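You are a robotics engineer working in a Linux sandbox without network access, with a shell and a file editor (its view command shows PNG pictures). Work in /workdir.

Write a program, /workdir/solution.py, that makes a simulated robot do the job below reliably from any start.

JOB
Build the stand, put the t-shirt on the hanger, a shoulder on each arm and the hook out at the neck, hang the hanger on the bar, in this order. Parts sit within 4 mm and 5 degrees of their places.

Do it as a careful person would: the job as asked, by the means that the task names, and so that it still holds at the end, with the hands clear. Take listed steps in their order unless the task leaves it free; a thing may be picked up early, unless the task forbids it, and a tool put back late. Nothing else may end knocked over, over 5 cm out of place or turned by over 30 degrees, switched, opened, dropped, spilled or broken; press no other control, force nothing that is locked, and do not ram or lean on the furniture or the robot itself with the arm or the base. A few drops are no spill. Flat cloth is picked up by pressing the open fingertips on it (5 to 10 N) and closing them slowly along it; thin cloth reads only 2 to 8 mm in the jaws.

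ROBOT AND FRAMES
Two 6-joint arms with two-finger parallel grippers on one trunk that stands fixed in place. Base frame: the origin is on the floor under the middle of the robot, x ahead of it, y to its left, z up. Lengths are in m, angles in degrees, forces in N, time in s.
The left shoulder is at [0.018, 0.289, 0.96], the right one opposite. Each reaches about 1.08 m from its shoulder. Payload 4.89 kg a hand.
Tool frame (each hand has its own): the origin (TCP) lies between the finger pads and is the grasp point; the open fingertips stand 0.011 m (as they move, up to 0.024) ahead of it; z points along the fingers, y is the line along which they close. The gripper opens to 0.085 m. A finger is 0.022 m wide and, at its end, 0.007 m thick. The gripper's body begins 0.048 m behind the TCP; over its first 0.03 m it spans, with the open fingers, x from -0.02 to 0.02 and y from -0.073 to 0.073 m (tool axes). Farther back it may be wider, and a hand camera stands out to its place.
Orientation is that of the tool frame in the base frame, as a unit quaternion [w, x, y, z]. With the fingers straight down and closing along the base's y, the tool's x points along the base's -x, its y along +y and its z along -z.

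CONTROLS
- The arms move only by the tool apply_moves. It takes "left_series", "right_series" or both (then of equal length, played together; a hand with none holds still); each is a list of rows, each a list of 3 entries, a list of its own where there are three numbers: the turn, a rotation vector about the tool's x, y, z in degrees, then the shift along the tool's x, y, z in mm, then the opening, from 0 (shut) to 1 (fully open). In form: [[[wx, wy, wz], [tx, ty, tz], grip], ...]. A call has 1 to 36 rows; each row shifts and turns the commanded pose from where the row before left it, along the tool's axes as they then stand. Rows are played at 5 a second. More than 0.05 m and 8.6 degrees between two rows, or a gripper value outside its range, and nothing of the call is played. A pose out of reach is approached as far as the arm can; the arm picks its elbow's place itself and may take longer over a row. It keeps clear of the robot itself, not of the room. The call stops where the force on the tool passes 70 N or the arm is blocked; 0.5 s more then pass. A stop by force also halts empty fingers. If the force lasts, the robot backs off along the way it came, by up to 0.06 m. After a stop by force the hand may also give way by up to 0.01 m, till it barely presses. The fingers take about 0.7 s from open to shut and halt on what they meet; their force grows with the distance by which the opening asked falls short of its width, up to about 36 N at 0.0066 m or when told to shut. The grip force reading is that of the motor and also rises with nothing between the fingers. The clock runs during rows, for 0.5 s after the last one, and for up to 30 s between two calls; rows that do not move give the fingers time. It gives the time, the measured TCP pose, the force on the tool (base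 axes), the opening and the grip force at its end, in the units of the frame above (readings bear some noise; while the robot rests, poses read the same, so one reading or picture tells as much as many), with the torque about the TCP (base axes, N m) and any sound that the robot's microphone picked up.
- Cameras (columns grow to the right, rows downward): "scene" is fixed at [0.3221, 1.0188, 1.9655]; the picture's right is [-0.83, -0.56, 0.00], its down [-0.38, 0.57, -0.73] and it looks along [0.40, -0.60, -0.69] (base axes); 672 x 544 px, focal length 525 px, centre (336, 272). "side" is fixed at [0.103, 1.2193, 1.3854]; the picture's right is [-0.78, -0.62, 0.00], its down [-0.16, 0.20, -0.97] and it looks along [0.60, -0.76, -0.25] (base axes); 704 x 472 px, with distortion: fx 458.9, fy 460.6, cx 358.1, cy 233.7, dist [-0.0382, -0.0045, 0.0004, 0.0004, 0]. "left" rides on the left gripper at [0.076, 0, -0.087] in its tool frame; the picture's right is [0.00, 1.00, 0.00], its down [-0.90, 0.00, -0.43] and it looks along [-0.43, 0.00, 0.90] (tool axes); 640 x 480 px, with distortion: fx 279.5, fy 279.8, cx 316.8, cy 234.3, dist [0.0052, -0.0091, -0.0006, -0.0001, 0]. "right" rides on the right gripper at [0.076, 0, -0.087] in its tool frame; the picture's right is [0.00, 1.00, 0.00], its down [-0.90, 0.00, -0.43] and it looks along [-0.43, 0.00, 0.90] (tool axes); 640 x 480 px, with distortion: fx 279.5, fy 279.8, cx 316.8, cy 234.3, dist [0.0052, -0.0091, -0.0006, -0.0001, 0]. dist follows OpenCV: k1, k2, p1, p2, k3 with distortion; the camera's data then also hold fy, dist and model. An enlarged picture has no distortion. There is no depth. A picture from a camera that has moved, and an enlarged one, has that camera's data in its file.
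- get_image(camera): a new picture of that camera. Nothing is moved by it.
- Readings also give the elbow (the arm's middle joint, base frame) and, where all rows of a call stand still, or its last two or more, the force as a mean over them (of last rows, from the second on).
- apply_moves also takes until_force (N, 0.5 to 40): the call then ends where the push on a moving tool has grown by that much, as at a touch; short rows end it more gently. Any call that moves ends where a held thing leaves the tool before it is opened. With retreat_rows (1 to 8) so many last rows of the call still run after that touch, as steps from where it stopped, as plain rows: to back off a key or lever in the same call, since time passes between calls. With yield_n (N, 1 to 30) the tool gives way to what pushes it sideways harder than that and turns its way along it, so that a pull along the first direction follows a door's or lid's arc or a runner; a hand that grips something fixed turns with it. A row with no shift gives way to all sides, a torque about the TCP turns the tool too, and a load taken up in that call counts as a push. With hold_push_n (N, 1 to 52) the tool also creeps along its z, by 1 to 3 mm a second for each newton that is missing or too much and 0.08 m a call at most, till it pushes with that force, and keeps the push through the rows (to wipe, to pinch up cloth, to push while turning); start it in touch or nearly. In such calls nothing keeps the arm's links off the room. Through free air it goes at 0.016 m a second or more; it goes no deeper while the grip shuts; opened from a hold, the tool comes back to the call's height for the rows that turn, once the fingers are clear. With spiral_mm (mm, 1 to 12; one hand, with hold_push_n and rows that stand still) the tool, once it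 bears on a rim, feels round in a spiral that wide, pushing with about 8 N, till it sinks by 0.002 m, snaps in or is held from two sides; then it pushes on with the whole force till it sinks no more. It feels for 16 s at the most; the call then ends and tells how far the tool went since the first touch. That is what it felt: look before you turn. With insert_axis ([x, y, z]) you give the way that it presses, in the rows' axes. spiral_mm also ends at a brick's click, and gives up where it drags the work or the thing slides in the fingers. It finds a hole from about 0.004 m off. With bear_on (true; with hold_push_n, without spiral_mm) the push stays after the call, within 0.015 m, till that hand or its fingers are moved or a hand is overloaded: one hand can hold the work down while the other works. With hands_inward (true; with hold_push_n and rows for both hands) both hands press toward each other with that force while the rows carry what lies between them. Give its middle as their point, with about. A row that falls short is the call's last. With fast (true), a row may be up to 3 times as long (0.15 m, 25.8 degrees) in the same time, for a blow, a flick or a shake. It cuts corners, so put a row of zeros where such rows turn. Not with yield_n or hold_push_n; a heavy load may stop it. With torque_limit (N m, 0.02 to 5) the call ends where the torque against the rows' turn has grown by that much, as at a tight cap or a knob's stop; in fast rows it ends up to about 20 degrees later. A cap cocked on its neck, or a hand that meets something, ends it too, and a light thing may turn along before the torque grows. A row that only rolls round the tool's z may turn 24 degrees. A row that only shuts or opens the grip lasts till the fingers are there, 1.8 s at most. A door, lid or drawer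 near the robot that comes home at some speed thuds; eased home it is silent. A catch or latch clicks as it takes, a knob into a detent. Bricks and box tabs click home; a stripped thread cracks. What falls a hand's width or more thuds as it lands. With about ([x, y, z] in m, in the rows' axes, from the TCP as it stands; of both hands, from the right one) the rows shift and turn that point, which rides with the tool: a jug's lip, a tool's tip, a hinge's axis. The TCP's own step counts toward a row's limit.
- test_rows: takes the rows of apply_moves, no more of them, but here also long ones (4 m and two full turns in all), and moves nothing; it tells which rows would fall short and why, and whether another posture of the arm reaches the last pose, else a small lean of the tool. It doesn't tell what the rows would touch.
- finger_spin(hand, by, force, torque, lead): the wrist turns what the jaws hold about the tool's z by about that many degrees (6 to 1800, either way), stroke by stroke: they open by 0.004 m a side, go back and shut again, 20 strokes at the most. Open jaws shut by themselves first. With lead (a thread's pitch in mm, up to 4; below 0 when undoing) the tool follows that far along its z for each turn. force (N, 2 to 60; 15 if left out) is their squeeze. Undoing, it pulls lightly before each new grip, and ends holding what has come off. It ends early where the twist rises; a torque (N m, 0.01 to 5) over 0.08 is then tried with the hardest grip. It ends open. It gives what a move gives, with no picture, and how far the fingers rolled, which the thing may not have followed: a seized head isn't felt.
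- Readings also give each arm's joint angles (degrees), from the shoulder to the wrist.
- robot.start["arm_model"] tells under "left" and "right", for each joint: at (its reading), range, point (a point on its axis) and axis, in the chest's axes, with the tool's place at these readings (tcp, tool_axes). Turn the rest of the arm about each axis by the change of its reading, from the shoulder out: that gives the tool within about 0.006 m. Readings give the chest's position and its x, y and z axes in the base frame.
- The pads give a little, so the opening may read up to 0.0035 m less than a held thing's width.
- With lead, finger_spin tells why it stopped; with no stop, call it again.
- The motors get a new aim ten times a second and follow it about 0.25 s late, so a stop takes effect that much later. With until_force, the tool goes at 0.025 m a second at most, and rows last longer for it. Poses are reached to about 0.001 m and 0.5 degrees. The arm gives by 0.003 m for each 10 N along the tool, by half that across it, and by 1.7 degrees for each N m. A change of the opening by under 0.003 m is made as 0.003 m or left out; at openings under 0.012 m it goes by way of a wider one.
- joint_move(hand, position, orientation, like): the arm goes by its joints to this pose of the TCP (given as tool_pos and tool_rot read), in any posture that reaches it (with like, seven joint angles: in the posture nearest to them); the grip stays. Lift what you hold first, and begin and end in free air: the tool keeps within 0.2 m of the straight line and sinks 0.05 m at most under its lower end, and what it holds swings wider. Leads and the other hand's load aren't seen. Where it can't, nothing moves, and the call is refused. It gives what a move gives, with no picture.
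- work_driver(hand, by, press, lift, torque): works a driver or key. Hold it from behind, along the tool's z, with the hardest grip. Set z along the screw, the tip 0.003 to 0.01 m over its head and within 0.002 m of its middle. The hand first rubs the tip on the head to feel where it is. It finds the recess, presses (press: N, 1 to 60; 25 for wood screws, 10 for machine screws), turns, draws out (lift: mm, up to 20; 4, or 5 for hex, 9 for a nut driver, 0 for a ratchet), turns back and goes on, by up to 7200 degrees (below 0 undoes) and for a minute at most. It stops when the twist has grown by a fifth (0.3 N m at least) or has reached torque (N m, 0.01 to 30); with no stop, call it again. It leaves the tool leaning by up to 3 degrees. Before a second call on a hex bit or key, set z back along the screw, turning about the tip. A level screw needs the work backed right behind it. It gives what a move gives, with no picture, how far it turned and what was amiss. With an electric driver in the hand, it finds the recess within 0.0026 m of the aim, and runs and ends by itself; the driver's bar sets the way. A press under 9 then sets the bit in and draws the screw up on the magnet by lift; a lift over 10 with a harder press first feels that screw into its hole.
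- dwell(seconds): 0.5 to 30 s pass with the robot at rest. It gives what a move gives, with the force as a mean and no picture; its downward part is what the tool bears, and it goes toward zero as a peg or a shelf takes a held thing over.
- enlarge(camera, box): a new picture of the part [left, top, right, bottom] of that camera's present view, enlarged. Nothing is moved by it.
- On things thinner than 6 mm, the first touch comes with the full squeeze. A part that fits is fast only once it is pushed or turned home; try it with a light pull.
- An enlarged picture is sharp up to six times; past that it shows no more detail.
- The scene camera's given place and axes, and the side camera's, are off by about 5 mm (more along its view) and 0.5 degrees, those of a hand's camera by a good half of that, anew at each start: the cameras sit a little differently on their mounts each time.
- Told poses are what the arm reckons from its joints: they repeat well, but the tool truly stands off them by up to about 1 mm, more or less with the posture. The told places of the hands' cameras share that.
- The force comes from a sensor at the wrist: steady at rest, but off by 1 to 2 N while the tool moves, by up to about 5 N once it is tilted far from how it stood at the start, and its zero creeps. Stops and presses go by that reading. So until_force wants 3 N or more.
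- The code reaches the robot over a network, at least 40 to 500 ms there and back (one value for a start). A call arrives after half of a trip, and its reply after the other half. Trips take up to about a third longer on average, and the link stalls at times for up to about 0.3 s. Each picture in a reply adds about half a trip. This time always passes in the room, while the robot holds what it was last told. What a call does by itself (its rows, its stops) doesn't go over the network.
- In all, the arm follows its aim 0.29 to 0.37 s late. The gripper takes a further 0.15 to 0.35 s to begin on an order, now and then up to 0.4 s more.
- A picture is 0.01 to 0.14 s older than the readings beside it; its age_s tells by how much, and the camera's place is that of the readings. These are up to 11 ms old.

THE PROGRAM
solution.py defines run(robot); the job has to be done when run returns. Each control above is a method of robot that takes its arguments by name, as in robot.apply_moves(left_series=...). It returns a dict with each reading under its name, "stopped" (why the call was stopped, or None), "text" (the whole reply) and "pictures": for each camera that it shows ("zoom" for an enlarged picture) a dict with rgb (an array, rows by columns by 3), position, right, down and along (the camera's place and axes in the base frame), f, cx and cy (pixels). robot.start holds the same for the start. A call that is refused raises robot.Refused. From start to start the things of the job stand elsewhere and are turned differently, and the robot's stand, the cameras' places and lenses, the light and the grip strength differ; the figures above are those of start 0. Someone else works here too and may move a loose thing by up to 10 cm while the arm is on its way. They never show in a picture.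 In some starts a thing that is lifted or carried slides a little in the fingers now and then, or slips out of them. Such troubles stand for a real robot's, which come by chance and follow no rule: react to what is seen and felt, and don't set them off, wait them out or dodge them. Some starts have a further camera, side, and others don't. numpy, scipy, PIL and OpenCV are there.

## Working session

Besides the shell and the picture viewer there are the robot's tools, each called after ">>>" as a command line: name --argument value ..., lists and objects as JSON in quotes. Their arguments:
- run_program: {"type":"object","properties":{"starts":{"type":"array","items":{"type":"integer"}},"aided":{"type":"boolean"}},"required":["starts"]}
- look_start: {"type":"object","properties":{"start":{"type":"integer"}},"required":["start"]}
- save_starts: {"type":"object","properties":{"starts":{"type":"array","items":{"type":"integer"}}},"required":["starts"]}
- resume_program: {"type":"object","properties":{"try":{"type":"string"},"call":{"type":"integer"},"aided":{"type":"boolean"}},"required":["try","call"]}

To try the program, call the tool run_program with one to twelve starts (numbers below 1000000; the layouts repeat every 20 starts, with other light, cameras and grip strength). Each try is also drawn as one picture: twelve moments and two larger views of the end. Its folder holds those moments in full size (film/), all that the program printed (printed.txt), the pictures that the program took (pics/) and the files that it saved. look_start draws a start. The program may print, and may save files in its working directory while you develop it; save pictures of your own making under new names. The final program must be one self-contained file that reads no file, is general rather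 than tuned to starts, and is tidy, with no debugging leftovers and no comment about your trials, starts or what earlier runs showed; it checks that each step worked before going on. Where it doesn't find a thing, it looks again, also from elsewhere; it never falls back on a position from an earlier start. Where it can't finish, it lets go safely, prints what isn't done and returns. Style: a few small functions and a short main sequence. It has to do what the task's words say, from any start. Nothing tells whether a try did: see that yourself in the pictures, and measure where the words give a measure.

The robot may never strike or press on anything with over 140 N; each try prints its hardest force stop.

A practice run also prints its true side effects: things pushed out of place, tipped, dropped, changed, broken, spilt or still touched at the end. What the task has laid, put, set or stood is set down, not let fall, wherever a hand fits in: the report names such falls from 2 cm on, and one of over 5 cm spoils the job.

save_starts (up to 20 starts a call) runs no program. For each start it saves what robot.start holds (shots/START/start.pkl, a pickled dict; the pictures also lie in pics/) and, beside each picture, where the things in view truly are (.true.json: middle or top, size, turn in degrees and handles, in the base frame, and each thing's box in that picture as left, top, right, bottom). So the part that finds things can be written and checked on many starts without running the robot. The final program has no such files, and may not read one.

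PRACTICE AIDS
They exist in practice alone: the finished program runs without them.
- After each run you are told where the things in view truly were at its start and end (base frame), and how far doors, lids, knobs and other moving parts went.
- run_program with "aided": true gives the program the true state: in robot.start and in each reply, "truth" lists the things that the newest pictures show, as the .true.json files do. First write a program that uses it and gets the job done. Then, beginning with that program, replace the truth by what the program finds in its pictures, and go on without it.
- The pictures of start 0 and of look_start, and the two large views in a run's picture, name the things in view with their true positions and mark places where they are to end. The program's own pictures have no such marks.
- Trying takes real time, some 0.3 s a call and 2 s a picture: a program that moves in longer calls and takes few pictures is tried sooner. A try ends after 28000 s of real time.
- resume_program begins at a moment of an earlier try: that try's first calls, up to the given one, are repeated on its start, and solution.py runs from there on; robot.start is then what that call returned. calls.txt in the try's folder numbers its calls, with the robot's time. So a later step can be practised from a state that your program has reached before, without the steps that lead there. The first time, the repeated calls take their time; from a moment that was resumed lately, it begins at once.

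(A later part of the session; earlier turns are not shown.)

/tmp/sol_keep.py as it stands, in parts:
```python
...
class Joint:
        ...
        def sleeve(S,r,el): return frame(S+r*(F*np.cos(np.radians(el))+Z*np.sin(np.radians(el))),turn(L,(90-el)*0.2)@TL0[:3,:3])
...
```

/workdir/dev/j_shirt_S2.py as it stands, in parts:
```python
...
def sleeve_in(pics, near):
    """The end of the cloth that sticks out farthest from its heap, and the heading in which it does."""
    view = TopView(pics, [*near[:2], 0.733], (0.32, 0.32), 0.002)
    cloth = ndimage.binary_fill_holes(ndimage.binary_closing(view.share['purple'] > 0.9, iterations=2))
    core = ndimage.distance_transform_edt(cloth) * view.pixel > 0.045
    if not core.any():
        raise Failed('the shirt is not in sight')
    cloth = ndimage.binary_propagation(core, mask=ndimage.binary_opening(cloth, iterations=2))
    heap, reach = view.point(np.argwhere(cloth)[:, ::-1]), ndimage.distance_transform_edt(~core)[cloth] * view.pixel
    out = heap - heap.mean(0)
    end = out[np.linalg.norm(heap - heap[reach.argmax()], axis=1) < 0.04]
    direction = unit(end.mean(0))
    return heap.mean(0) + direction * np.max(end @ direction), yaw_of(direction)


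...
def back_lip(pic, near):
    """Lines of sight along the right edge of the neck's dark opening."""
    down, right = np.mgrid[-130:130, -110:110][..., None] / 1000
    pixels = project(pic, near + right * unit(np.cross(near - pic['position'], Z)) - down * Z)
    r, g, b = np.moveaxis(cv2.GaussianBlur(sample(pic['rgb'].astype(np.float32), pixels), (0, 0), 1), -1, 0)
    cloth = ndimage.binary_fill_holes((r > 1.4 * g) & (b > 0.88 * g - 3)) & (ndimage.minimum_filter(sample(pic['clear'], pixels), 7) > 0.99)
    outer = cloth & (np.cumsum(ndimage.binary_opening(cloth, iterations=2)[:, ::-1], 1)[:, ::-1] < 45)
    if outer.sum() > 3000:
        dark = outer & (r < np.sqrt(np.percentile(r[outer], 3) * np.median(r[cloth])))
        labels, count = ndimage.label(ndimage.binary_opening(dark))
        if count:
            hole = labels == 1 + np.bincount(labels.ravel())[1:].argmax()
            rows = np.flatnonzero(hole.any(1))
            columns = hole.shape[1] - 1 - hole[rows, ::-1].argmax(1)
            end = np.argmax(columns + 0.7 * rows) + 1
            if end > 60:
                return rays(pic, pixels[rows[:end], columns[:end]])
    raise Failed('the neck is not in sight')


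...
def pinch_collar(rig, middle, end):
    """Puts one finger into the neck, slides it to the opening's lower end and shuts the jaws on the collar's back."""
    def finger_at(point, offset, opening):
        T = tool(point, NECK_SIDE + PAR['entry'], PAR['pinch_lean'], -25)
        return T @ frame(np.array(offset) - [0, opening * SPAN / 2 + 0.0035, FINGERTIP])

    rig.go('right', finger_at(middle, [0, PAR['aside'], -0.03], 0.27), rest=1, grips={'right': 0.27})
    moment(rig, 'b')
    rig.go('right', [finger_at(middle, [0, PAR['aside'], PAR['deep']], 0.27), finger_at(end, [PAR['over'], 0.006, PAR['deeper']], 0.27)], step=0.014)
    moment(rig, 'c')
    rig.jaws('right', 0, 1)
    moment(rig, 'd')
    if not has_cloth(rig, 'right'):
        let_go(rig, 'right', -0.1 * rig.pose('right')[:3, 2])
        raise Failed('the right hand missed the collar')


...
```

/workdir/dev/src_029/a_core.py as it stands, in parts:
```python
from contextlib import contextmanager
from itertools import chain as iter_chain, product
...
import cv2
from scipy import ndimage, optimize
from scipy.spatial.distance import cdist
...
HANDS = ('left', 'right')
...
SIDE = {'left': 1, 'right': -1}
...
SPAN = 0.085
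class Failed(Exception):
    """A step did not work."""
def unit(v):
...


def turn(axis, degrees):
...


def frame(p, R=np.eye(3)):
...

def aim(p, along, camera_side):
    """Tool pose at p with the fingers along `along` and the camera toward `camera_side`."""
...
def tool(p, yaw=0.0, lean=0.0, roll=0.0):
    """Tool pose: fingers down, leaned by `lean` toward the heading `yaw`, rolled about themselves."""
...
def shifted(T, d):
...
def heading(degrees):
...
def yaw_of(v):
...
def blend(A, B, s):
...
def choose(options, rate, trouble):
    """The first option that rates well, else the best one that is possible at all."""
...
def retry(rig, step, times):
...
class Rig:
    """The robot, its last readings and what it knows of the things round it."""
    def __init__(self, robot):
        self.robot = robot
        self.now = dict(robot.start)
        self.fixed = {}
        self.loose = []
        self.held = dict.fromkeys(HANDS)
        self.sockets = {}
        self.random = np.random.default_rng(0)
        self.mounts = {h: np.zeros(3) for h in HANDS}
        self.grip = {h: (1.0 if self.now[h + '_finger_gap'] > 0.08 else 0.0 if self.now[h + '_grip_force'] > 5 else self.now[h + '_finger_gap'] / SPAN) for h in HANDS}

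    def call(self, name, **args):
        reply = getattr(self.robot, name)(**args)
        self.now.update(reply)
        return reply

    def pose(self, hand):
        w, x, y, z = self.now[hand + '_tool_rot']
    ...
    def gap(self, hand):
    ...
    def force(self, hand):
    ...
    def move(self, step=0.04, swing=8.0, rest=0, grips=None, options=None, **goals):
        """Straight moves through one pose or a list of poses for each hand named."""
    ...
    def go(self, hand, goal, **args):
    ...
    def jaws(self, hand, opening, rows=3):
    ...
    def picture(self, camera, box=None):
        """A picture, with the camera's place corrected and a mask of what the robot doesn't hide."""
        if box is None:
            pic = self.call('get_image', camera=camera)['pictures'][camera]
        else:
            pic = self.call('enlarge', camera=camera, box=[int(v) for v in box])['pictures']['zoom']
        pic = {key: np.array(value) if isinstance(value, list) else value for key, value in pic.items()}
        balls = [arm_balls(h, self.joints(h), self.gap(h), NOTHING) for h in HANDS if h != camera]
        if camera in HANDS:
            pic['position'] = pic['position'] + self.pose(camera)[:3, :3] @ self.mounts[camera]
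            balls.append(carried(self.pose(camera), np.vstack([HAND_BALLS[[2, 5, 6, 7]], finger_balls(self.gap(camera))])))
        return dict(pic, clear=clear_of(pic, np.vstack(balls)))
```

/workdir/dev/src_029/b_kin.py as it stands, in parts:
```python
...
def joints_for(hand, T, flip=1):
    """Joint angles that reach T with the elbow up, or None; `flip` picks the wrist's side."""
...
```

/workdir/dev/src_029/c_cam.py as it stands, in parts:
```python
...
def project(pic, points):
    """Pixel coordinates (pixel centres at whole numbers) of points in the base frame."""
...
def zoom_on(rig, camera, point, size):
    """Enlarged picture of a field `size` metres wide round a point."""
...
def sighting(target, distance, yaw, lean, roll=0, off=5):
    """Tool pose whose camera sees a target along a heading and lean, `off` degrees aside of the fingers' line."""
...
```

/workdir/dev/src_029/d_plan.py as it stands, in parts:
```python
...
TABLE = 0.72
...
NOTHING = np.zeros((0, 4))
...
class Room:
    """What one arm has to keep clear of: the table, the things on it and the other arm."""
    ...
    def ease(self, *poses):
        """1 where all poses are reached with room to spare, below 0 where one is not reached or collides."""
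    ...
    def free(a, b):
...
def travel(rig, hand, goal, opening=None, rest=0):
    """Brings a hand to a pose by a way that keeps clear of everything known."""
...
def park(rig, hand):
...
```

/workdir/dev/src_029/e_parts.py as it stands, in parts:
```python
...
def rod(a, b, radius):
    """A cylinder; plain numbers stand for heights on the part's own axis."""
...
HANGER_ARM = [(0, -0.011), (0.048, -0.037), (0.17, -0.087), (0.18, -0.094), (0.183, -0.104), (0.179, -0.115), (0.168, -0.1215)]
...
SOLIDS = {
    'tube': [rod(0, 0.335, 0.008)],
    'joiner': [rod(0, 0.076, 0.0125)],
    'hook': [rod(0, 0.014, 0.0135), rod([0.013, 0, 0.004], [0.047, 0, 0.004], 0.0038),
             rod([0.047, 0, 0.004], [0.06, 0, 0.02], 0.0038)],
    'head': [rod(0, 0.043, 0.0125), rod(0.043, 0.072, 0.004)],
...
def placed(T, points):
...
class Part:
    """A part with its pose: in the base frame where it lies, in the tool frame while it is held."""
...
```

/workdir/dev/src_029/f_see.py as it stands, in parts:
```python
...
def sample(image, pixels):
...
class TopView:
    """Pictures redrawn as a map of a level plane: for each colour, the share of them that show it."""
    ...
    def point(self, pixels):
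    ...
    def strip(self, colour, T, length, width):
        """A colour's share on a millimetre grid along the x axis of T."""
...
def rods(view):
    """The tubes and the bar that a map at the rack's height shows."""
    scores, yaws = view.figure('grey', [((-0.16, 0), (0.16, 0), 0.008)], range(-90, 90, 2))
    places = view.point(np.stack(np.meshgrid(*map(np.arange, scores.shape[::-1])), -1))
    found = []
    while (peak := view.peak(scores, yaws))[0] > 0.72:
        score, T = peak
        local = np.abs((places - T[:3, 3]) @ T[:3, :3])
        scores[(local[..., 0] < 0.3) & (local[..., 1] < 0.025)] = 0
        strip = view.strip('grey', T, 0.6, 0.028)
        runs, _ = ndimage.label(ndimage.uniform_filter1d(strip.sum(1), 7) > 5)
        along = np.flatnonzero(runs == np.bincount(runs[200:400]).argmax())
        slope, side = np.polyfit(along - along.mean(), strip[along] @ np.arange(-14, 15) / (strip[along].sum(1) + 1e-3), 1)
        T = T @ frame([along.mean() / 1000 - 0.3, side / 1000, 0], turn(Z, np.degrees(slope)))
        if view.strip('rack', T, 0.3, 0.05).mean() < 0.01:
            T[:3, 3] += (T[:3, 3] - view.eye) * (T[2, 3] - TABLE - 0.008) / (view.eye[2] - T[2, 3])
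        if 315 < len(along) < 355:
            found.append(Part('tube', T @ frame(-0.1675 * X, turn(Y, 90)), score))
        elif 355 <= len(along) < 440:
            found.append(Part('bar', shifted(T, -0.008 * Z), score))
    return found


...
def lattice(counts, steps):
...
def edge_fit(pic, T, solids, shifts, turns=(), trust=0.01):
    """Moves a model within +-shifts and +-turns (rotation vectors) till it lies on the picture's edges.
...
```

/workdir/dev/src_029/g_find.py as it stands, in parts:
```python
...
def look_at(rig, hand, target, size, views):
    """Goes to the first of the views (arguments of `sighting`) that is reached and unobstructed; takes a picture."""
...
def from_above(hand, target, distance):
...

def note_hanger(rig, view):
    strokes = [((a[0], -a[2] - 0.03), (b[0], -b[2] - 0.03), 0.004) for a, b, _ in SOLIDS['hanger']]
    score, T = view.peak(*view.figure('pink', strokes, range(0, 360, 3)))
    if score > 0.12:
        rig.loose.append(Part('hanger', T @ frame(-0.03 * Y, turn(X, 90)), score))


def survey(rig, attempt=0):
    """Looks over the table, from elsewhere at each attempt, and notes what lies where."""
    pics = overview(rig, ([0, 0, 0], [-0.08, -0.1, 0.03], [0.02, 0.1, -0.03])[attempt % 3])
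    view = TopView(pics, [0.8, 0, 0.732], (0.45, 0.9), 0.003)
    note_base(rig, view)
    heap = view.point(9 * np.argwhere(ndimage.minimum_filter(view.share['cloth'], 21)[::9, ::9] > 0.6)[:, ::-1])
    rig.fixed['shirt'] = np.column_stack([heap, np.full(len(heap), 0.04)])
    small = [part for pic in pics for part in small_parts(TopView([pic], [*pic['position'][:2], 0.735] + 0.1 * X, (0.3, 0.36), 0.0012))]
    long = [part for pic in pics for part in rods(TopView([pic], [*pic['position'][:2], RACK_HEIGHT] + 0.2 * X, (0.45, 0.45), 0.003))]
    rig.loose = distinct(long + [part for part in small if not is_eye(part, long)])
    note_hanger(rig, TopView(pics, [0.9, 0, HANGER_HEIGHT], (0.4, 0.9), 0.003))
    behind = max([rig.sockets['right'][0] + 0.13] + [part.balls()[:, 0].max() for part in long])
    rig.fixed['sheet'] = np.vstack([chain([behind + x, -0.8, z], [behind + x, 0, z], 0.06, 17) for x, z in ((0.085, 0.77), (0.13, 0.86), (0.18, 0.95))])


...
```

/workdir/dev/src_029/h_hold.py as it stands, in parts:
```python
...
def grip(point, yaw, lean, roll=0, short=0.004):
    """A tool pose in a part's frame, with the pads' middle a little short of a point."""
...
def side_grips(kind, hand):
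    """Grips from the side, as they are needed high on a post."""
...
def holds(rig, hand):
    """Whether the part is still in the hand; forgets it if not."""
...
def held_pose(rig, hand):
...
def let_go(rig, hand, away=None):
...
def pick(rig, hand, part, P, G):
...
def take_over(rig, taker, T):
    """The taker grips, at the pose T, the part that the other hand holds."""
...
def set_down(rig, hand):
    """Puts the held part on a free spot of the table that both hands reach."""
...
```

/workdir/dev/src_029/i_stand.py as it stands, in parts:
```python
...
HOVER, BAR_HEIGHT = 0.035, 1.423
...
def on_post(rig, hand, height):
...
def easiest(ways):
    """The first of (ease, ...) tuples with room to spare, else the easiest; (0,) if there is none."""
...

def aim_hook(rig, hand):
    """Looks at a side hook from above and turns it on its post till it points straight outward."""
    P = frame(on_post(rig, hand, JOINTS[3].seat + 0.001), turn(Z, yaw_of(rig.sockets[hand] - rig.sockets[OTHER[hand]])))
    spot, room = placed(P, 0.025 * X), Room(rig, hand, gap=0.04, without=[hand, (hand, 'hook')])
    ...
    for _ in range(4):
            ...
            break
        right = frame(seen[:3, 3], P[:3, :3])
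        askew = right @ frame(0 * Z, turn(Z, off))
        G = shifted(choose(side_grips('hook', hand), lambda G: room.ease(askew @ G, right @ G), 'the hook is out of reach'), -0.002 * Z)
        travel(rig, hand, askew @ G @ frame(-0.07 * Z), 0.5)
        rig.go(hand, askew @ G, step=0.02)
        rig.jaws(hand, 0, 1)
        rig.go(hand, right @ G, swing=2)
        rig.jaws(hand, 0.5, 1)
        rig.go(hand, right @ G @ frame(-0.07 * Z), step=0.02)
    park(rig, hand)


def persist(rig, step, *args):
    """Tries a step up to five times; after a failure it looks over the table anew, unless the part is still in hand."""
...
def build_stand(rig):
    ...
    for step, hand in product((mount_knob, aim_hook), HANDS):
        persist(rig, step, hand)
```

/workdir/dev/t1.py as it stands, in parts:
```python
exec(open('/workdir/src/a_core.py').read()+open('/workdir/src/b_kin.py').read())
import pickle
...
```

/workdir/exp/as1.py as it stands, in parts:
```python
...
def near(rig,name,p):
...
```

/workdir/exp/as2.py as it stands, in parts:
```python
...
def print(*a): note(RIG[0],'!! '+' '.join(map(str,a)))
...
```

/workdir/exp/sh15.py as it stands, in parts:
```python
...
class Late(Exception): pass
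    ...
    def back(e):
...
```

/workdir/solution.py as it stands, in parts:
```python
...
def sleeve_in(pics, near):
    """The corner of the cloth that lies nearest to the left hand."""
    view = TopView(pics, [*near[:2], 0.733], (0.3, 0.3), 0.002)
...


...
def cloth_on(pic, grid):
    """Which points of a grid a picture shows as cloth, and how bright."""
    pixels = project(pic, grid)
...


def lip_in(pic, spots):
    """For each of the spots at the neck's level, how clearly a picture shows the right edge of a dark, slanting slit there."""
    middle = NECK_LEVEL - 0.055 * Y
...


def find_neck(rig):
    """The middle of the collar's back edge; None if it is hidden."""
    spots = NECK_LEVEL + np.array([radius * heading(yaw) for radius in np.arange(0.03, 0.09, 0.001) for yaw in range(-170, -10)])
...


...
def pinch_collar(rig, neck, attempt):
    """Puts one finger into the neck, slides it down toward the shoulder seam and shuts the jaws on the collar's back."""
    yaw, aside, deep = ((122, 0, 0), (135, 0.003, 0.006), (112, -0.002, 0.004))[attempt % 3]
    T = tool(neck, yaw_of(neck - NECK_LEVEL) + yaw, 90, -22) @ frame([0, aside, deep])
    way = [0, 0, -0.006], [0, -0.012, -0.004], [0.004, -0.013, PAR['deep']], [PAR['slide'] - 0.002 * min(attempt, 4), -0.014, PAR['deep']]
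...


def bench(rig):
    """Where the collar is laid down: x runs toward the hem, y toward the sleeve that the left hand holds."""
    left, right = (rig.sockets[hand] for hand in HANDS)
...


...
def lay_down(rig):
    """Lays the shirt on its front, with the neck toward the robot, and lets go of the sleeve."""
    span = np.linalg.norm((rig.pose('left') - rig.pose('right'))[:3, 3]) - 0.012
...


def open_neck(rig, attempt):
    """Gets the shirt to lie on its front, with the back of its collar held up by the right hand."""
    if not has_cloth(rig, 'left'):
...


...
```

```bash
cd /workdir && grep -h "rail \[" runs/026_start*/log.txt; python3 - <<'EOF'
import re
def sub(f,a,b):
    s=open(f).read(); assert s.count(a)==1,(f,a,s.count(a)); open(f,'w').write(s.replace(a,b))
sub('src/a_core.py',"from scipy import ndimage, optimize","from scipy import ndimage")
sub('src/a_core.py',"""        self.sockets = {}
""","""        self.sockets = {}
        self.sleeve = None
""")
sub('src/a_core.py',"""        self.grip = {h: (1.0 if self.now[h + '_finger_gap'] > 0.08 else 0.0 if self.now[h + '_grip_force'] > 5 else self.now[h + '_finger_gap'] / SPAN) for h in HANDS}
""","""        self.grip = dict.fromkeys(HANDS, 1.0)
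""")
sub('src/a_core.py',"""        reply = getattr(self.robot, name)(**args)
""","""        try:
            reply = getattr(self.robot, name)(**args)
        except self.robot.Refused as refusal:
            raise Failed(f'the robot refused {name}: {refusal}') from None
""")
sub('src/g_find.py',"""    rig.fixed['shirt'] = np.column_stack([heap, np.full(len(heap), 0.04)])
""","""    rig.fixed['shirt'] = np.column_stack([heap, np.full(len(heap), 0.04)])
    rig.sleeve = np.median(heap, 0) + [-0.08, 0.07, 0] if len(heap) else None
""")
sub('src/f_see.py',"""        if view.strip('rack', T, 0.3, 0.05).mean() < 0.01:
            T[:3, 3] += (T[:3, 3] - view.eye) * (T[2, 3] - TABLE - 0.008) / (view.eye[2] - T[2, 3])
        if 315 < len(along) < 355:
            found.append(Part('tube', T @ frame(-0.1675 * X, turn(Y, 90)), score))
        elif 355 <= len(along) < 440:
""","""        on_rack = view.strip('rack', T, 0.3, 0.05).mean() >= 0.01
        scale = 1 if on_rack else (view.eye[2] - TABLE - 0.008) / (view.eye[2] - T[2, 3])
        T[:3, 3] = view.eye + scale * (T[:3, 3] - view.eye)
        if 315 < scale * len(along) < 360:
            found.append(Part('tube', T @ frame(-0.1675 * X, turn(Y, 90)), score))
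        elif 360 <= scale * len(along) < 440:
""")
sub('src/i_stand.py',"""def aim_hook(rig, hand):""",'''def adjust(rig, hand, room, grips, askew, right):
    """Takes a mounted part by one of the grips and moves it from one pose to another."""
    G = choose(grips, lambda G: room.ease(askew @ G, right @ G), f'the part is out of the {hand} hand\\'s reach')
    travel(rig, hand, askew @ G @ frame(-0.07 * Z), 0.5)
    rig.go(hand, askew @ G, step=0.02)
    rig.jaws(hand, 0, 1)
    rig.go(hand, right @ G, step=0.004, swing=2)
    rig.jaws(hand, 0.5, 1)
    rig.go(hand, right @ G @ frame(-0.07 * Z), step=0.02)


def aim_hook(rig, hand):''')
sub('src/i_stand.py',"""        askew = right @ frame(0 * Z, turn(Z, off))
        G = shifted(choose(side_grips('hook', hand), lambda G: room.ease(askew @ G, right @ G), 'the hook is out of reach'), -0.002 * Z)
        travel(rig, hand, askew @ G @ frame(-0.07 * Z), 0.5)
        rig.go(hand, askew @ G, step=0.02)
        rig.jaws(hand, 0, 1)
        rig.go(hand, right @ G, swing=2)
        rig.jaws(hand, 0.5, 1)
        rig.go(hand, right @ G @ frame(-0.07 * Z), step=0.02)
    park(rig, hand)
""",'''        adjust(rig, hand, room, [shifted(G, -0.002 * Z) for G in side_grips('hook', hand)], right @ frame(0 * Z, turn(Z, off)), right)
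    park(rig, hand)


def rail(rig):
    """The pose that the bar's middle has on upright posts, with y along the bar."""
    left, right = (on_post(rig, hand, BAR_HEIGHT) for hand in HANDS)
    return frame((left + right) / 2, turn(Z, yaw_of(left - right) - 90))


def measure_rail(rig):
    B = rail(rig)
    views = [(distance, yaw, lean, 0, 25) for lean in (125, 115) for distance in (0.3, 0.4, 0.5) for yaw in (-35, -45, -25, -55)]
    pic = look_at(rig, 'left', placed(B, 0.07 * Y), 0.35, views)
    score, B = edge_fit(pic, B, [rod(y * Y, (y + 0.05) * Y, 0.008) for y in np.linspace(-0.13, 0.12, 6)], [0.05 * B[:3, 0]], [6 * Z])
    if score < 0.2:
        raise Failed('the bar is not seen where it should be')
    return B


def straighten(rig):
    """The posts have play in their joints: draws the bar over the sockets till they stand upright."""
    upright = rail(rig)
    grips = [frame(-0.008 * Z, turn(Z, 90)) @ G for G in side_grips('bar', 'left')]
    for attempt in range(4):
        off = np.linalg.inv(upright) @ measure_rail(rig)
        if abs(off[0, 3]) + 0.2 * abs(off[0, 1]) < 0.005:
            break
        leaning = upright @ off @ frame(0 * Z, turn(Y, LEAN_RATE * off[0, 3]))
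        adjust(rig, 'left', Room(rig, 'left', gap=0.045, without=['left', 'bar']), grips, leaning, upright)
    park(rig, 'left')
''')
sub('src/i_stand.py',"PECKS = ","LEAN_RATE = 125  # by how many degrees a leaning post's head tilts for each m that it stands aside\nPECKS = ")
sub('src/i_stand.py',"""        persist(rig, step, hand)
""","""        persist(rig, step, hand)
    persist(rig, straighten)
""")
EOF
cat > src/j_shirt.py <<'EOF'


# ---------------------------------------------------------------- spreading the shirt

SLEEVE_UP = tool([0.6, 0.24, 1.4], -20, 15, 28)
NECK_LEVEL = SLEEVE_UP[:3, 3] + [0.002, 0.008, -0.317]  # under the held sleeve, as high as the neck hangs
FINGERTIP, COLLAR_HEIGHT = 0.024, 0.05
# Headings and offsets of the jaws: beside the edge of an open neck, or right into a narrow one.
PINCHES = [(122, [0, 0, 0]), (148, [0.005, -0.008, 0.008]), (135, [0, -0.004, 0.012]), (115, [-0.005, 0.002, 0.002])]


def has_cloth(rig, hand):
    return 0.0005 < rig.gap(hand) < 0.012


def bench(rig):
    """Where the collar is laid down: x runs toward the hem, y toward the sleeve that the left hand holds."""
    B = rail(rig)
    return frame([B[0, 3] - 0.3, 0.02, TABLE], turn(Z, -8) @ B[:3, :3])


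def sleeve_in(pics, near):
    """The corner of the cloth that lies nearest to the left hand."""
    view = TopView(pics, [*near[:2], 0.733], (0.3, 0.3), 0.002)
    cloth = ndimage.binary_opening(ndimage.binary_closing(view.share['purple'] > 0.9, iterations=2), iterations=3)
    labels, count = ndimage.label(cloth)
    sizes = np.bincount(labels.ravel())[1:] * view.pixel ** 2
    if not count or sizes.max() < 0.012:
        raise Failed('the shirt is not in sight')
    heap = view.point(np.argwhere(labels == 1 + sizes.argmax())[:, ::-1])
    reach = heap @ heading(135)
    return heap[reach > reach.max() - 0.008].mean(0) + [-0.002, 0.008, 0]


def hoist_sleeve(rig, attempt):
    """Pinches the tip of the sleeve and draws it up till the shirt hangs free."""
    if rig.sleeve is None:
        survey(rig, attempt)
    near, rig.sleeve, rig.fixed['shirt'] = rig.sleeve, None, NOTHING
    spots = near - 0.07 * Y, near + 0.07 * Y
    rig.sleeve = sleeve_in([look_at(rig, 'left', spot, 0.9, from_above('left', spot, 0.36)) for spot in spots], near + [0.08, -0.07, 0])
    T = tool([*rig.sleeve[:2], TABLE + FINGERTIP], 135)
    travel(rig, 'right', neck_view(75), 1)
    travel(rig, 'left', shifted(T, 0.1 * Z), 0.6)
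    rig.go('left', [shifted(T, 0.02 * Z), T], step=0.03)
    rig.jaws('left', 0, 1)
    if has_cloth(rig, 'left'):
        rig.go('left', [shifted(T, 0.256 * Z), tool(SLEEVE_UP[:3, 3] + 0.12 * Y, 45, 8), SLEEVE_UP], step=0.048, swing=8.5, rest=8)
    if not has_cloth(rig, 'left'):
        let_go(rig, 'left', 0.1 * Z)
        raise Failed('the left hand has no hold of the sleeve')


def put_sleeve_down(rig):
    """Lets the hanging shirt down on the table and draws the sleeve out to the left, where it can be taken anew."""
    x = bench(rig)[0, 3]
    way = [tool([x + 0.08, 0.3, 1.3], 20, 8), tool([x + 0.1, 0.36, 0.95], 90), tool([x + 0.04, 0.62, TABLE + 0.035], 135)]
    rig.go('left', way, step=0.048, swing=8.5)
    rig.sleeve = way[-1][:3, 3]
    let_go(rig, 'left', 0.1 * Z)


def neck_view(yaw):
    return sighting(NECK_LEVEL - 0.055 * Y, 0.24, yaw, 90, 0, 25)


def cloth_on(pic, grid):
    """Which points of a grid a picture shows as cloth, and how bright."""
    pixels = project(pic, grid)
    r, g, b = np.moveaxis(cv2.GaussianBlur(sample(pic['rgb'].astype(np.float32), pixels), (0, 0), 1), -1, 0)
    return (r > 1.35 * g) & (b > 0.88 * g - 3) & (sample(pic['clear'], pixels) > 0.99), r


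def lip_in(pic, spots):
    """For each of the spots at the neck's level, how clearly a picture shows the right edge of a dark, slanting slit there."""
    middle = NECK_LEVEL - 0.055 * Y
    ahead, toward = middle - pic['position'], spots - pic['position']
    across = unit(np.cross(ahead, Z))
    down, right = np.mgrid[-12:13, -130:130][..., None] / 1000
    darkness = []
    for slant in np.arange(-0.2, 0.9, 0.15):
        cloth, red = cloth_on(pic, middle + (right + slant * down) * across - down * Z)
        darkness.append((cloth * np.log(np.clip(np.median(np.r_[red[cloth], 1]) / (red + 1), 1, 4))).mean(0))
    edges = ndimage.correlate1d(darkness, [0.15, 0.2, 0.3, 0.35, 0, -0.45, -0.35, -0.2, 0]).max(0)
    return np.interp((toward @ across) * (ahead @ ahead) / (toward @ ahead), right[0, :, 0], edges)


def find_neck(rig):
    """The middle of the collar's back edge; None if it is hidden."""
    spots = NECK_LEVEL + np.array([radius * heading(yaw) for radius in np.arange(0.03, 0.09, 0.001) for yaw in range(-170, -10)])
    scores = []
    for yaw in (75, 50, 25):
        rig.go('right', neck_view(yaw), step=0.048, swing=8.5, grips={'right': 1})
        scores.append(lip_in(rig.picture('right'), spots))
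    best = np.sum(scores, 0).argmax()
    return spots[best] if np.median(scores, 0)[best] > 0.6 else None


def face_neck(rig):
    """Turns the hanging shirt till its neck faces the right hand; returns where the neck is."""
    for search in (60, -120, 60):
        neck = find_neck(rig)
        off = search if neck is None else -82 - yaw_of(neck - NECK_LEVEL)
        if abs(off) <= 35:
            return neck
        roll = yaw_of(rig.pose('left')[:3, 0] @ SLEEVE_UP[:3, :3]) - off
        rig.go('left', SLEEVE_UP @ frame(0 * Z, turn(Z, np.clip(roll, -110, 70))), swing=8.5, rest=10)
    raise Failed('the neck is not in sight')


def pinch_collar(rig, neck, yaw, offset):
    """Puts one finger into the neck, slides it down toward the shoulder seam and shuts the jaws on the collar's back.

    Tells whether they hold a single layer."""
    T = tool(neck, yaw_of(neck - NECK_LEVEL) + yaw, 90, -22) @ frame(offset)
    way = [0, 0, -0.006], [0, -0.012, -0.004], [0.004, -0.013, 0.01], [0.035, -0.014, 0.01]
    rig.go('right', [T @ frame(-0.085 * Z), T @ frame(-0.05 * Z)], step=0.048, grips={'right': 0.27})
    rig.go('right', [T @ frame(p) for p in way], step=0.015)
    if rig.jaws('right', 0, 1) <= 0.0022 and has_cloth(rig, 'right'):
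        return True
    let_go(rig, 'right', -0.12 * T[:3, 2])
    return False


def collar_up(rig):
    return bench(rig) @ tool([0, 0, COLLAR_HEIGHT + FINGERTIP], 90, 45)


def lay_down(rig):
    """Lays the shirt on its front, with the neck toward the robot, and lets go of the sleeve."""
    span = np.linalg.norm((rig.pose('left') - rig.pose('right'))[:3, 3]) - 0.012
    wide, W = np.sqrt(span ** 2 - 0.1 ** 2) - 0.01, bench(rig)
    way = [(0.155, 0.52, 0), (0.19, 0.36, 0), (0.185, 0.245, 0), (0.09, 0.11 + COLLAR_HEIGHT, 0.4), (0, COLLAR_HEIGHT, 1)]
    left = [W @ tool([x + 0.08 * f, wide, FINGERTIP + max(z - 0.1 * (1 - f), 0.03)], -25, 30, 30 - 60 * f) for x, z, f in way]
    right = [W @ tool([x, 0, FINGERTIP + z], 70 + 20 * f, 45 - 15 * f) for x, z, f in way]
    rig.move(step=0.048, swing=8.5, rest=3, left=[shifted(blend(rig.pose('left'), left[0], 0.4), [0, 0.04, 0.03]), left[0]],
             right=[blend(rig.pose('right'), right[0], 0.5), right[0]])
    if not has_cloth(rig, 'right') or rig.move(step=0.03, left=left[1:] + left[-1:], right=right[1:] + [collar_up(rig)]):
        raise Failed('the shirt slipped')
    rig.sleeve = left[-1][:3, 3]
    rig.jaws('left', 0.6, 1)
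    rig.go('left', shifted(left[-1], [-0.03, 0.04, 0.1]), step=0.048)


def open_neck(rig, attempt):
    """Gets the shirt to lie on its front, with the back of its collar held up by the right hand."""
    retry(rig, hoist_sleeve, 3)
    try:
        if not any(pinch_collar(rig, face_neck(rig), *pinch) for pinch in PINCHES):
            raise Failed('the right hand missed the collar')
        lay_down(rig)
    except Failed:
        let_go(rig, 'right', [-0.03, -0.12, 0.1])
        put_sleeve_down(rig)
        raise
EOF
cat > src/k_hanger.py <<'EOF'


# ---------------------------------------------------------------- putting the shirt on the hanger

HOOK_BACK = np.array([-0.022, 0, 0.042])
FIRST_ARM = [rod(a, b, 0.0025) for line in (np.linspace([-0.168, 0, -0.1215], [-0.03, 0, -0.1215], 3),
                                            np.linspace([-0.17, 0, -0.087], [-0.048, 0, -0.037], 3)) for a, b in zip(line, line[1:])]
STRETCH_GIVE = 0.0006  # how far the two hands together give for each N between them
BARE_WIRE = 0.052  # how much of each arm shows in the neck of a shirt that sits evenly


def stem_grip(lean=0):
    """The pads are a little wider than the stem is long, so they sit on it askew."""
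    along = turn(X, -lean) @ -Y
    return frame(0 * Z, turn(Y, -5)) @ aim(0.001 * Z - 0.006 * along, along, Z)


def stem_grips(rig, part):
    """(ease, pose, grip); the jaws may come down a little turned, and then turn the hanger to that pose."""
    room = Room(rig, 'left', gap=0.03, without=[part])
    for lean, twist in product(range(0, 41, 2), (5, 2, 8, -1, 11, -4, 14)):
        P, G = part.pose @ frame(0 * Z, turn(Y, twist)), stem_grip(lean)
        q = joints_for('left', shifted(P @ G, 0.09 * Z))
        yield min(3.5 * room.ease(P @ G, shifted(P @ G, 0.09 * Z)), 0 if q is None else (q[2] - 12) / 12), P, G


def fetch_hanger(rig, attempt):
    """Takes the hanger by its stem in the left hand; returns where it lay and the grip."""
    if all(part.kind != 'hanger' for part in rig.loose):
        raise Failed('the hanger is not in sight')
    known = next(part for part in rig.loose if part.kind == 'hanger')
    spot = placed(known.pose, [0.03 * attempt, 0, -0.04])
    pic = look_at(rig, 'left', spot, 0.6, from_above('left', spot, 0.36))
    guesses = hangers(TopView([pic], spot, (0.3, 0.36), 0.003)) + [known]
    score, P = max((edge_fit(pic, guess.pose, SOLIDS['hanger'], [0.02 * X, 0.02 * Y], [6 * Z]) for guess in guesses), key=lambda fit: fit[0])
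    rig.loose[rig.loose.index(known)] = part = Part('hanger', P)
    ease, *plan = easiest(stem_grips(rig, part))
    if score < 0.3 or not ease:
        raise Failed('the hanger is not to be had where it was seen')
    pick(rig, 'left', part, *plan)
    return plan


def put_hanger_back(rig, P, G):
    travel(rig, 'left', shifted(P @ G, 0.09 * Z))
    rig.go('left', P @ G, step=0.005, options=dict(until_force=12))
    let_go(rig, 'left', 0.08 * Z)
    rig.loose.append(Part('hanger', P))


def square_grip(rig):
    """Leans the hook and the first arm's tip on the table, which turns the hanger till it stands square to the fingers."""
    rig.held['left'] = Part('hanger', np.linalg.inv(stem_grip()))
    T = holding(rig, 'left', frame([bench(rig)[0, 3], 0.6, TABLE + 0.026], turn(Z, 135) @ turn(X, 90) @ turn(X + Z, 25)))
    travel(rig, 'left', shifted(T, 0.08 * Z))
    rig.go('left', [T, T, shifted(T, 0.04 * Z)], step=0.01)


def measure_hanger(rig):
    """Finds, from the side, how far the hanger is tipped in the left hand."""
    H = held_pose(rig, 'left')
    x, y, z = H[:3, :3].T
    score, H = edge_fit(rig.picture('right'), H, FIRST_ARM, [0.002 * y], [12 * x, 16 * z])
    if score > 0.5:
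        rig.held['left'] = Part('hanger', np.linalg.inv(rig.pose('left')) @ H)


def holding(rig, hand, H):
    return H @ np.linalg.inv(rig.held[hand].pose)


def tension(rig):
    """How hard the collar pulls at the hanger."""
    return np.linalg.norm(rig.force('left')[:2])


def lead(rig, stances, **how):
    """Moves the hanger and the right hand through pairs of poses, and goes on after a stop if its force has passed.

    Returns how many of the pairs were reached."""
    corners = np.array([(held_pose(rig, 'left'), rig.pose('right'))] + stances)[..., :3, 3].reshape(-1, 6)
    reached, pinched = 0, has_cloth(rig, 'right')
    for _ in range(3):
        hanger, right = zip(*stances[reached:])
        if not rig.move(left=[holding(rig, 'left', H) for H in hanger], right=list(right), **how):
            return len(stances)
        if not holds(rig, 'left'):
            raise Failed('the hanger slipped')
        away = np.linalg.norm(corners - np.r_[held_pose(rig, 'left')[:3, 3], rig.pose('right')[:3, 3]], axis=1)
        reached = np.argmin(away[:-1] + away[1:] - np.linalg.norm(np.diff(corners, axis=0), axis=1))
        if tension(rig) > 25 or pinched != has_cloth(rig, 'right'):
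            break
    return reached


def level_hanger(rig, x, y, z, yaw):
    """The hanger lying level with its first tip at a point of the bench, pointing along `yaw`."""
    return bench(rig) @ frame([x, y, z], turn(Z, yaw + 180) @ turn(X, 90)) @ frame([0.184, 0, 0.104])


def raised_hanger(rig):
    return level_hanger(rig, 0.1, 0.27, 0.075, 76)


def stance(H, x, z, above, yaw, lean=52):
    """The hanger's pose, and the right hand's over its point (x, z), at `yaw` to the way in which the first arm points."""
    return H, tool(placed(H, [x, above, z]), yaw_of(-H[:3, 0]) + yaw, lean)


def thread_way(rig, y=0.047, z=0.044):
    """The first arm enters the neck at (y, z) and goes on into the sleeve; the collar is drawn taut along the second."""
    T, H = collar_up(rig), raised_hanger(rig)
    return [(level_hanger(rig, -0.05, 0.12, 0.05, 60), T),
            (level_hanger(rig, -0.05, y - 0.012, z, 33), T),
            (level_hanger(rig, 0.015, y, z, 36), T),
            (level_hanger(rig, 0.036, 0.066, z + 0.002, 43), shifted(T, (z - 0.038) * Z)),
            (level_hanger(rig, 0.055, 0.09, 0.046, 50), shifted(T, [0.012, 0, 0.012])),
            stance(level_hanger(rig, 0.07, 0.16, 0.042, 65), -0.03, -0.13, 0.04, 28),
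            stance(level_hanger(rig, 0.068, 0.26, 0.042, 78), 0.06, -0.125, 0.036, 18),
            stance(H, 0.11, -0.118, 0.033, 15), stance(H, 0.16, -0.118, 0.033, 8), stance(H, 0.162, -0.16, 0.027, -15)]


def stretch(rig, attempt):
    """Carries the taut collar round the end of the second arm, on a circle about the stem so that no finger touches the wire."""
    H, radius = raised_hanger(rig), 0.265 - 0.003 * attempt - STRETCH_GIVE * tension(rig)
    first = yaw_of((np.linalg.inv(H) @ rig.pose('right'))[::2, 3])
    way = [stance(H, *(radius - 0.003 * max(angle + 21, 0)) * heading(angle)[:2], 0.014 + 0.004 * attempt, -87.6 - angle)
           for angle in np.linspace(min(first, -22), -11, 10)]
    return has_cloth(rig, 'right') and lead(rig, way + [stance(H, 0.17, -0.03, 0.02, -75)], step=0.018, swing=7) >= len(way) - 1


def thread(rig):
    """Gets both of the hanger's arms in through the neck; if they don't go in, draws it out again and says no."""
    travel(rig, 'left', holding(rig, 'left', thread_way(rig)[0][0]))
    for way in (thread_way(rig), thread_way(rig, 0.051, 0.052), thread_way(rig, 0.043, 0.034)):
        measure_hanger(rig)
        reached = lead(rig, way, step=0.02)
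        if reached == len(way) and tension(rig) > 7 and any(stretch(rig, attempt) for attempt in range(4)):
            return True
        lead(rig, way[reached::-1], step=0.03)
        if not has_cloth(rig, 'right'):
            break
    return False


def lift_shirt(rig):
    """Lifts the hanger with the collar held beside its stem, and dips the first arm so that the sleeve slides out along it."""
    H = raised_hanger(rig)
    beside = np.linalg.inv(H) @ stance(H, 0.06, -0.025, 0.028, -10, 63)[1]
    lifts = (H[:3, 3] + [-0.03, -0.07, 0.16], 75, 33), ([0.49, 0, 1.1], 85, 60), ([0.48, 0.02, 1.26], 88, 60), ([0.48, 0.03, 1.26], 88, 8)
    poses = [H] + [frame(p, turn(Z, yaw + 180) @ turn(X, 90) @ turn(Z, dip)) for p, yaw, dip in lifts]
    stances = [stance(H, 0.14, -0.03, 0.03, -70)] + [(P, P @ beside) for P in poses]
    for way, step in ((stances[:2], 0.02), (stances[2:-1], 0.045), (stances[-1:], 0.045)):
        if rest := way[lead(rig, way, step=step):]:
            rig.jaws('right', 0.2, 1)
            if lead(rig, rest, step=step) < len(rest):
                raise Failed('the shirt is caught')
    rig.jaws('right', 0.2, 1)
    rig.go('right', rig.pose('right') @ frame(-0.08 * Z), step=0.03)


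def pass_hanger(rig):
    """Passes the dressed hanger to the right hand, which takes the hook's back between its flat pads."""
    way = [held_pose(rig, 'left'), frame([0.52, 0.04, 1.3], turn(Z, -40) @ turn(X, 58)), frame([bench(rig)[0, 3], 0, 1.3], turn(Z, 20) @ turn(X, 50))]
    along = turn(Y, 20) @ X
    T = way[-1] @ aim(HOOK_BACK - 0.011 * along, along, -Z)
    rig.move(step=0.048, swing=8.5, left=[holding(rig, 'left', H) for H in way],
             right=[tool([0.46, -0.22, 1.36], 70, 60), tool([0.48, -0.25, 1.33], 35, 65), shifted(T @ frame(-0.07 * Z), [0, -0.03, 0.02])])
    retry(rig, lambda rig, attempt: take_over(rig, 'right', T @ frame((0, 0.012, -0.012)[attempt] * Y)), 3)
    let_go(rig, 'left', -0.1 * rig.pose('left')[:3, 2])


def measure_hook(rig):
    """Finds how the hanger has slid and turned in the right hand."""
    P = held_pose(rig, 'right') @ frame(HOOK_BACK)
    x, y, z = P[:3, :3].T
    hook = [(a - HOOK_BACK, b - HOOK_BACK, r) for a, b, r in SOLIDS['hanger'][-9:]]
    score, P = edge_fit(zoom_on(rig, 'left', placed(P, 0.02 * X), 0.14), P, hook, [0.005 * x, 0.006 * z], [15 * y])
    if score > 0.3:
        rig.held['right'] = Part('hanger', np.linalg.inv(rig.pose('right')) @ P @ frame(-HOOK_BACK))


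def neck_offset(pic, H):
    """How far toward the second arm the neck sits, judged by the bare stretch of the first."""
    down, along = np.mgrid[-10:10, -88:89] / 500
    wire = np.interp(abs(along), *np.transpose(HANGER_ARM[:4])) - 0.04 * abs(along)
    covered = ndimage.binary_opening(cloth_on(pic, placed(H, np.stack([along, 0 * along, wire - down], -1)))[0], np.ones((7, 3)))[11]
    if not (covered[:10].any() and covered[-10:].any()):
        raise Failed('the shirt does not sit on both arms of the hanger')
    return BARE_WIRE + along[0, covered & (along[0] <= 0)].max()


def sleeve_edge(pic, H):
    """How far out the cloth reaches just under the first arm."""
    z, x = np.mgrid[-82:-68, -120:-40] / 500
    return x[0, np.argmax(np.r_[cloth_on(pic, placed(H, np.stack([x, 0 * x, z], -1)))[0].mean(0)[:-1], 1] > 0.6)]


def centre_shirt(rig):
    """Holds the hanger upright and draws the near sleeve out till the neck sits evenly round the hook."""
    H = frame([bench(rig)[0, 3], -0.17, 1.45], turn(Z, -5))
    view = sighting(H[:3, 3] - 0.06 * Z, 0.33, -65, 86, 0, 25)
    rig.move(right=holding(rig, 'right', H), left=view, step=0.048, swing=8.5, rest=2, grips={'left': 1})
    for pulls in range(5):
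        measure_hook(rig)
        H, pic = held_pose(rig, 'right'), rig.picture('left')
        off = neck_offset(pic, H)
        if off < 0.018 or pulls == 4:
            break
        T = H @ tool([sleeve_edge(pic, H) + 0.02, 0, -0.152], -38, 88)
        rig.go('left', [shifted(T @ frame(-0.13 * Z), 0.06 * Y), T @ frame(-0.09 * Z), T], step=0.04)
        rig.jaws('left', 0, 1)
        way = [H @ tool([-0.21 - out, 0, z], -38, 88) for out, z in ((0, -0.15), (off, -0.12))]
        rig.go('left', way, step=0.005, options=dict(until_force=7))
        rig.jaws('left', 1, 1)
        rig.go('left', [shifted(rig.pose('left') @ frame(-0.06 * Z), 0.06 * Y), view], step=0.048)


def dress_hanger(rig):
    for attempt in range(3):
        if all(part.kind != 'hanger' for part in rig.loose):
            survey(rig, 2 - attempt)
            continue
        retry(rig, open_neck, 3)
        rest = retry(rig, fetch_hanger, 4)
        square_grip(rig)
        if thread(rig):
            break
        put_hanger_back(rig, *rest)
        let_go(rig, 'right', [0, -0.08, 0.1])
    else:
        raise Failed('the hanger does not go into the shirt')
    lift_shirt(rig)
    pass_hanger(rig)
    centre_shirt(rig)


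# ---------------------------------------------------------------- hanging it up

def hanging_way(P):
    """The hanger's poses as its hook goes over a point of the bar."""
    return [P @ frame(0 * Z, turn(Y, -tilt)) @ frame(-np.array([x, 0, z])) for x, z, tilt in
            ((0.3, 0, 0), (0.06, 0.02, 10), (0.018, 0.025, 10), (0.006, 0.04, 10), (0.002, 0.054, 6), (-0.001, 0.0625, 0))]


def hang_up(rig):
    B = retry(rig, lambda rig, attempt: measure_rail(rig), 2)
    park(rig, 'left')
    room = Room(rig, 'right', load=NOTHING, without=['bar'])
    spots = (B @ frame(-off * Y, turn(Z, yaw)) for off in np.arange(0, 0.11, 0.02) for yaw in (5, 15, 25))
    way = hanging_way(choose(spots, lambda P: room.ease(*(holding(rig, 'right', H) for H in hanging_way(P))), 'the bar is out of reach'))
    for poses, step in ((way[:2], 0.025), (way[2:], 0.008)):
        if rig.go('right', [holding(rig, 'right', H) for H in poses], step=step, swing=3, rest=2) or not holds(rig, 'right'):
            raise Failed('the hanger did not get to the bar')
    let_go(rig, 'right', -0.12 * rig.pose('right')[:3, 2])
    shirt = lattice((4, 0, 4), (0.05, 0, 0.05))[:, 0] - 0.32 * Z
    rig.fixed['shirt'] = np.insert(placed(way[-1], shirt).reshape(-1, 3), 3, 0.05, axis=1)
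    park(rig, 'right')
    if cloth_on(rig.picture('scene'), placed(way[-1], shirt))[0].mean() < 0.15:
        raise Failed('the shirt is not seen under the bar')
    straighten(rig)


# ---------------------------------------------------------------- the job

def empty_hands(rig):
    """Lowers whatever the hands hold to the table and lets go of it."""
    for hand in HANDS[::-1]:
        if holds(rig, hand) and rig.held[hand].kind == 'hanger':
            T = bench(rig) @ tool([0.08, 0.15 * SIDE[hand], 0.35], 0, 15)
            travel(rig, hand, T)
            rig.go(hand, shifted(T, -0.32 * Z), step=0.005, options=dict(until_force=5))
        elif holds(rig, hand):
            set_down(rig, hand)
        let_go(rig, hand, -0.06 * rig.pose(hand)[:3, 2])
        park(rig, hand)


def run(robot):
    rig = Rig(robot)
    to_do = {'build the stand': build_stand, 'put the shirt on the hanger': dress_hanger, 'hang the hanger on the bar': hang_up}
    try:
        for name, step in list(to_do.items()):
            step(rig)
            del to_do[name]
        print('the job is done')
    except Failed as trouble:
        print(f'{trouble}; not done: {", ".join(to_do)}')
        with suppress(Failed):
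            empty_hands(rig)
EOF
python3 - <<'EOF'
def sub(f,a,b):
    s=open(f).read(); assert s.count(a)==1,(f,a,s.count(a)); open(f,'w').write(s.replace(a,b))
sub('/workdir/src/a_core.py','import contextmanager','import contextmanager, suppress')
sub('/workdir/src/g_find.py',"def note_hanger(rig, view):","def hangers(view):")
sub('/workdir/src/g_find.py',"""    if score > 0.12:
        rig.loose.append(Part('hanger', T @ frame(-0.03 * Y, turn(X, 90)), score))
""","""    return [Part('hanger', T @ frame(-0.03 * Y, turn(X, 90)), score)] if score > 0.12 else []
""")
sub('/workdir/src/g_find.py',"    note_hanger(rig, TopView(","    rig.loose += hangers(TopView(")
EOF
grep -h "hanger seen\|pick left hanger" runs/02[689]_start*/log.txt | cut -c1-160
```

```text
[10:46:50 t=1131.7] rail [ 0.9218 -0.0607  1.423 ] -1.1 [0.923, -0.061, 1.424] 
[10:43:14 t=886.7] rail [0.8526 0.0923 1.423 ] -5.5 [0.855, 0.092, 1.424] 
[10:48:38 t=1034.1] rail [0.8811 0.0533 1.423 ] 0.6 [0.881, 0.053, 1.424] 
[10:50:40 t=176.6] pick left hanger 1.00 err [-1,1,1] y-97 t90 gap 0.0064 #3:81
[10:49:47 t=173.0] pick left hanger 1.00 err [-1,-0,1] y-96 t90 gap 0.0069 #3:83
[10:48:58 t=177.8] pick left hanger 1.00 err [2,0,1] y-98 t90 gap 0.0063 #3:84
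[10:51:20 t=191.8] pick left hanger 1.00 err [2,1,1] y-88 t90 gap 0.0067 #3:84
[10:49:22 t=188.9] pick left hanger 1.00 err [1,-0,1] y-101 t90 gap 0.0067 #3:83
[10:48:24 t=170.1] pick left hanger 1.00 err [-1,-0,1] y-81 t90 gap 0.0063 #3:84
[10:51:37 t=165.5] pick left hanger 1.00 err [2,-1,1] y-88 t90 gap 0.0075 #3:84
[10:47:09 t=1155.9] pick left hanger 1.00 err [1,1,1] y-86 t90 gap 0.0068 #133:84
[10:43:29 t=907.2] pick left hanger 1.00 err [-1,1,1] y-83 t90 gap 0.0064 #130:85
[10:48:56 t=1055.8] pick left hanger 1.00 err [-2,2,1] y-68 t90 gap 0.0068 #143:82
[10:50:47 t=184.3] pick left hanger 1.00 err [0,2,1] y-82 t90 gap 0.0065 #3:82
[11:46:40 t=182.4] pick left hanger 1.00 err [1,2,1] y-97 t90 gap 0.0065 #3:87
[11:49:46 t=180.3] pick left hanger 1.00 err [1,-0,1] y-107 t90 gap 0.0068 #3:85
[11:47:10 t=194.5] pick left hanger 1.00 err [1,1,1] y-82 t90 gap 0.0068 #3:84
[11:45:32 t=186.5] pick left hanger 1.00 err [-2,1,1] y-96 t90 gap 0.0067 #3:82
[11:48:59 t=188.6] pick left hanger 1.00 err [-0,1,1] y-88 t90 gap 0.0068 #3:80
[11:45:20 t=173.0] pick left hanger 1.00 err [-1,-2,1] y-78 t90 gap 0.0069 #3:82
[11:45:09 t=207.2] pick left hanger 1.00 err [-2,-1,1] y-101 t90 gap 0.0064 #3:81
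[11:44:51 t=189.3] pick left hanger 1.00 err [-1,1,1] y-81 t90 gap 0.0065 #3:79
[12:54:19 t=180.5] pick left hanger 1.00 err [-0,2,1] y-97 t90 gap 0.0068 #3:82
[12:53:28 t=186.8] pick left hanger 1.00 err [0,1,1] y-68 t90 gap 0.0073 #3:83
[12:52:01 t=152.5] pick left hanger 1.00 err [2,1,1] y-90 t90 gap 0.0068 #3:85
[12:54:11 t=183.2] pick left hanger 1.00 err [-1,0,1] y-88 t90 gap 0.0068 #3:81
[12:53:07 t=190.8] pick left hanger 1.00 err [1,2,1] y-105 t90 gap 0.0064 #3:80
[12:51:24 t=186.0] pick left hanger 1.00 err [1,0,1] y-78 t90 gap 0.0071 #3:85
[12:52:09 t=175.6] pick left hanger 1.00 err [1,-3,1] y-82 t90 gap 0.0065 #3:76
[12:55:11 t=207.4] pick left hanger 1.00 err [1,-1,1] y-75 t90 gap 0.0064 #3:85
[12:53:02 t=176.5] pick left hanger 1.00 err [1,0,1] y-86 t90 gap 0.0067 #3:80
[12:52:04 t=180.9] pick left hanger 1.00 err [0,2,1] y-93 t90 gap 0.0063 #3:82
```

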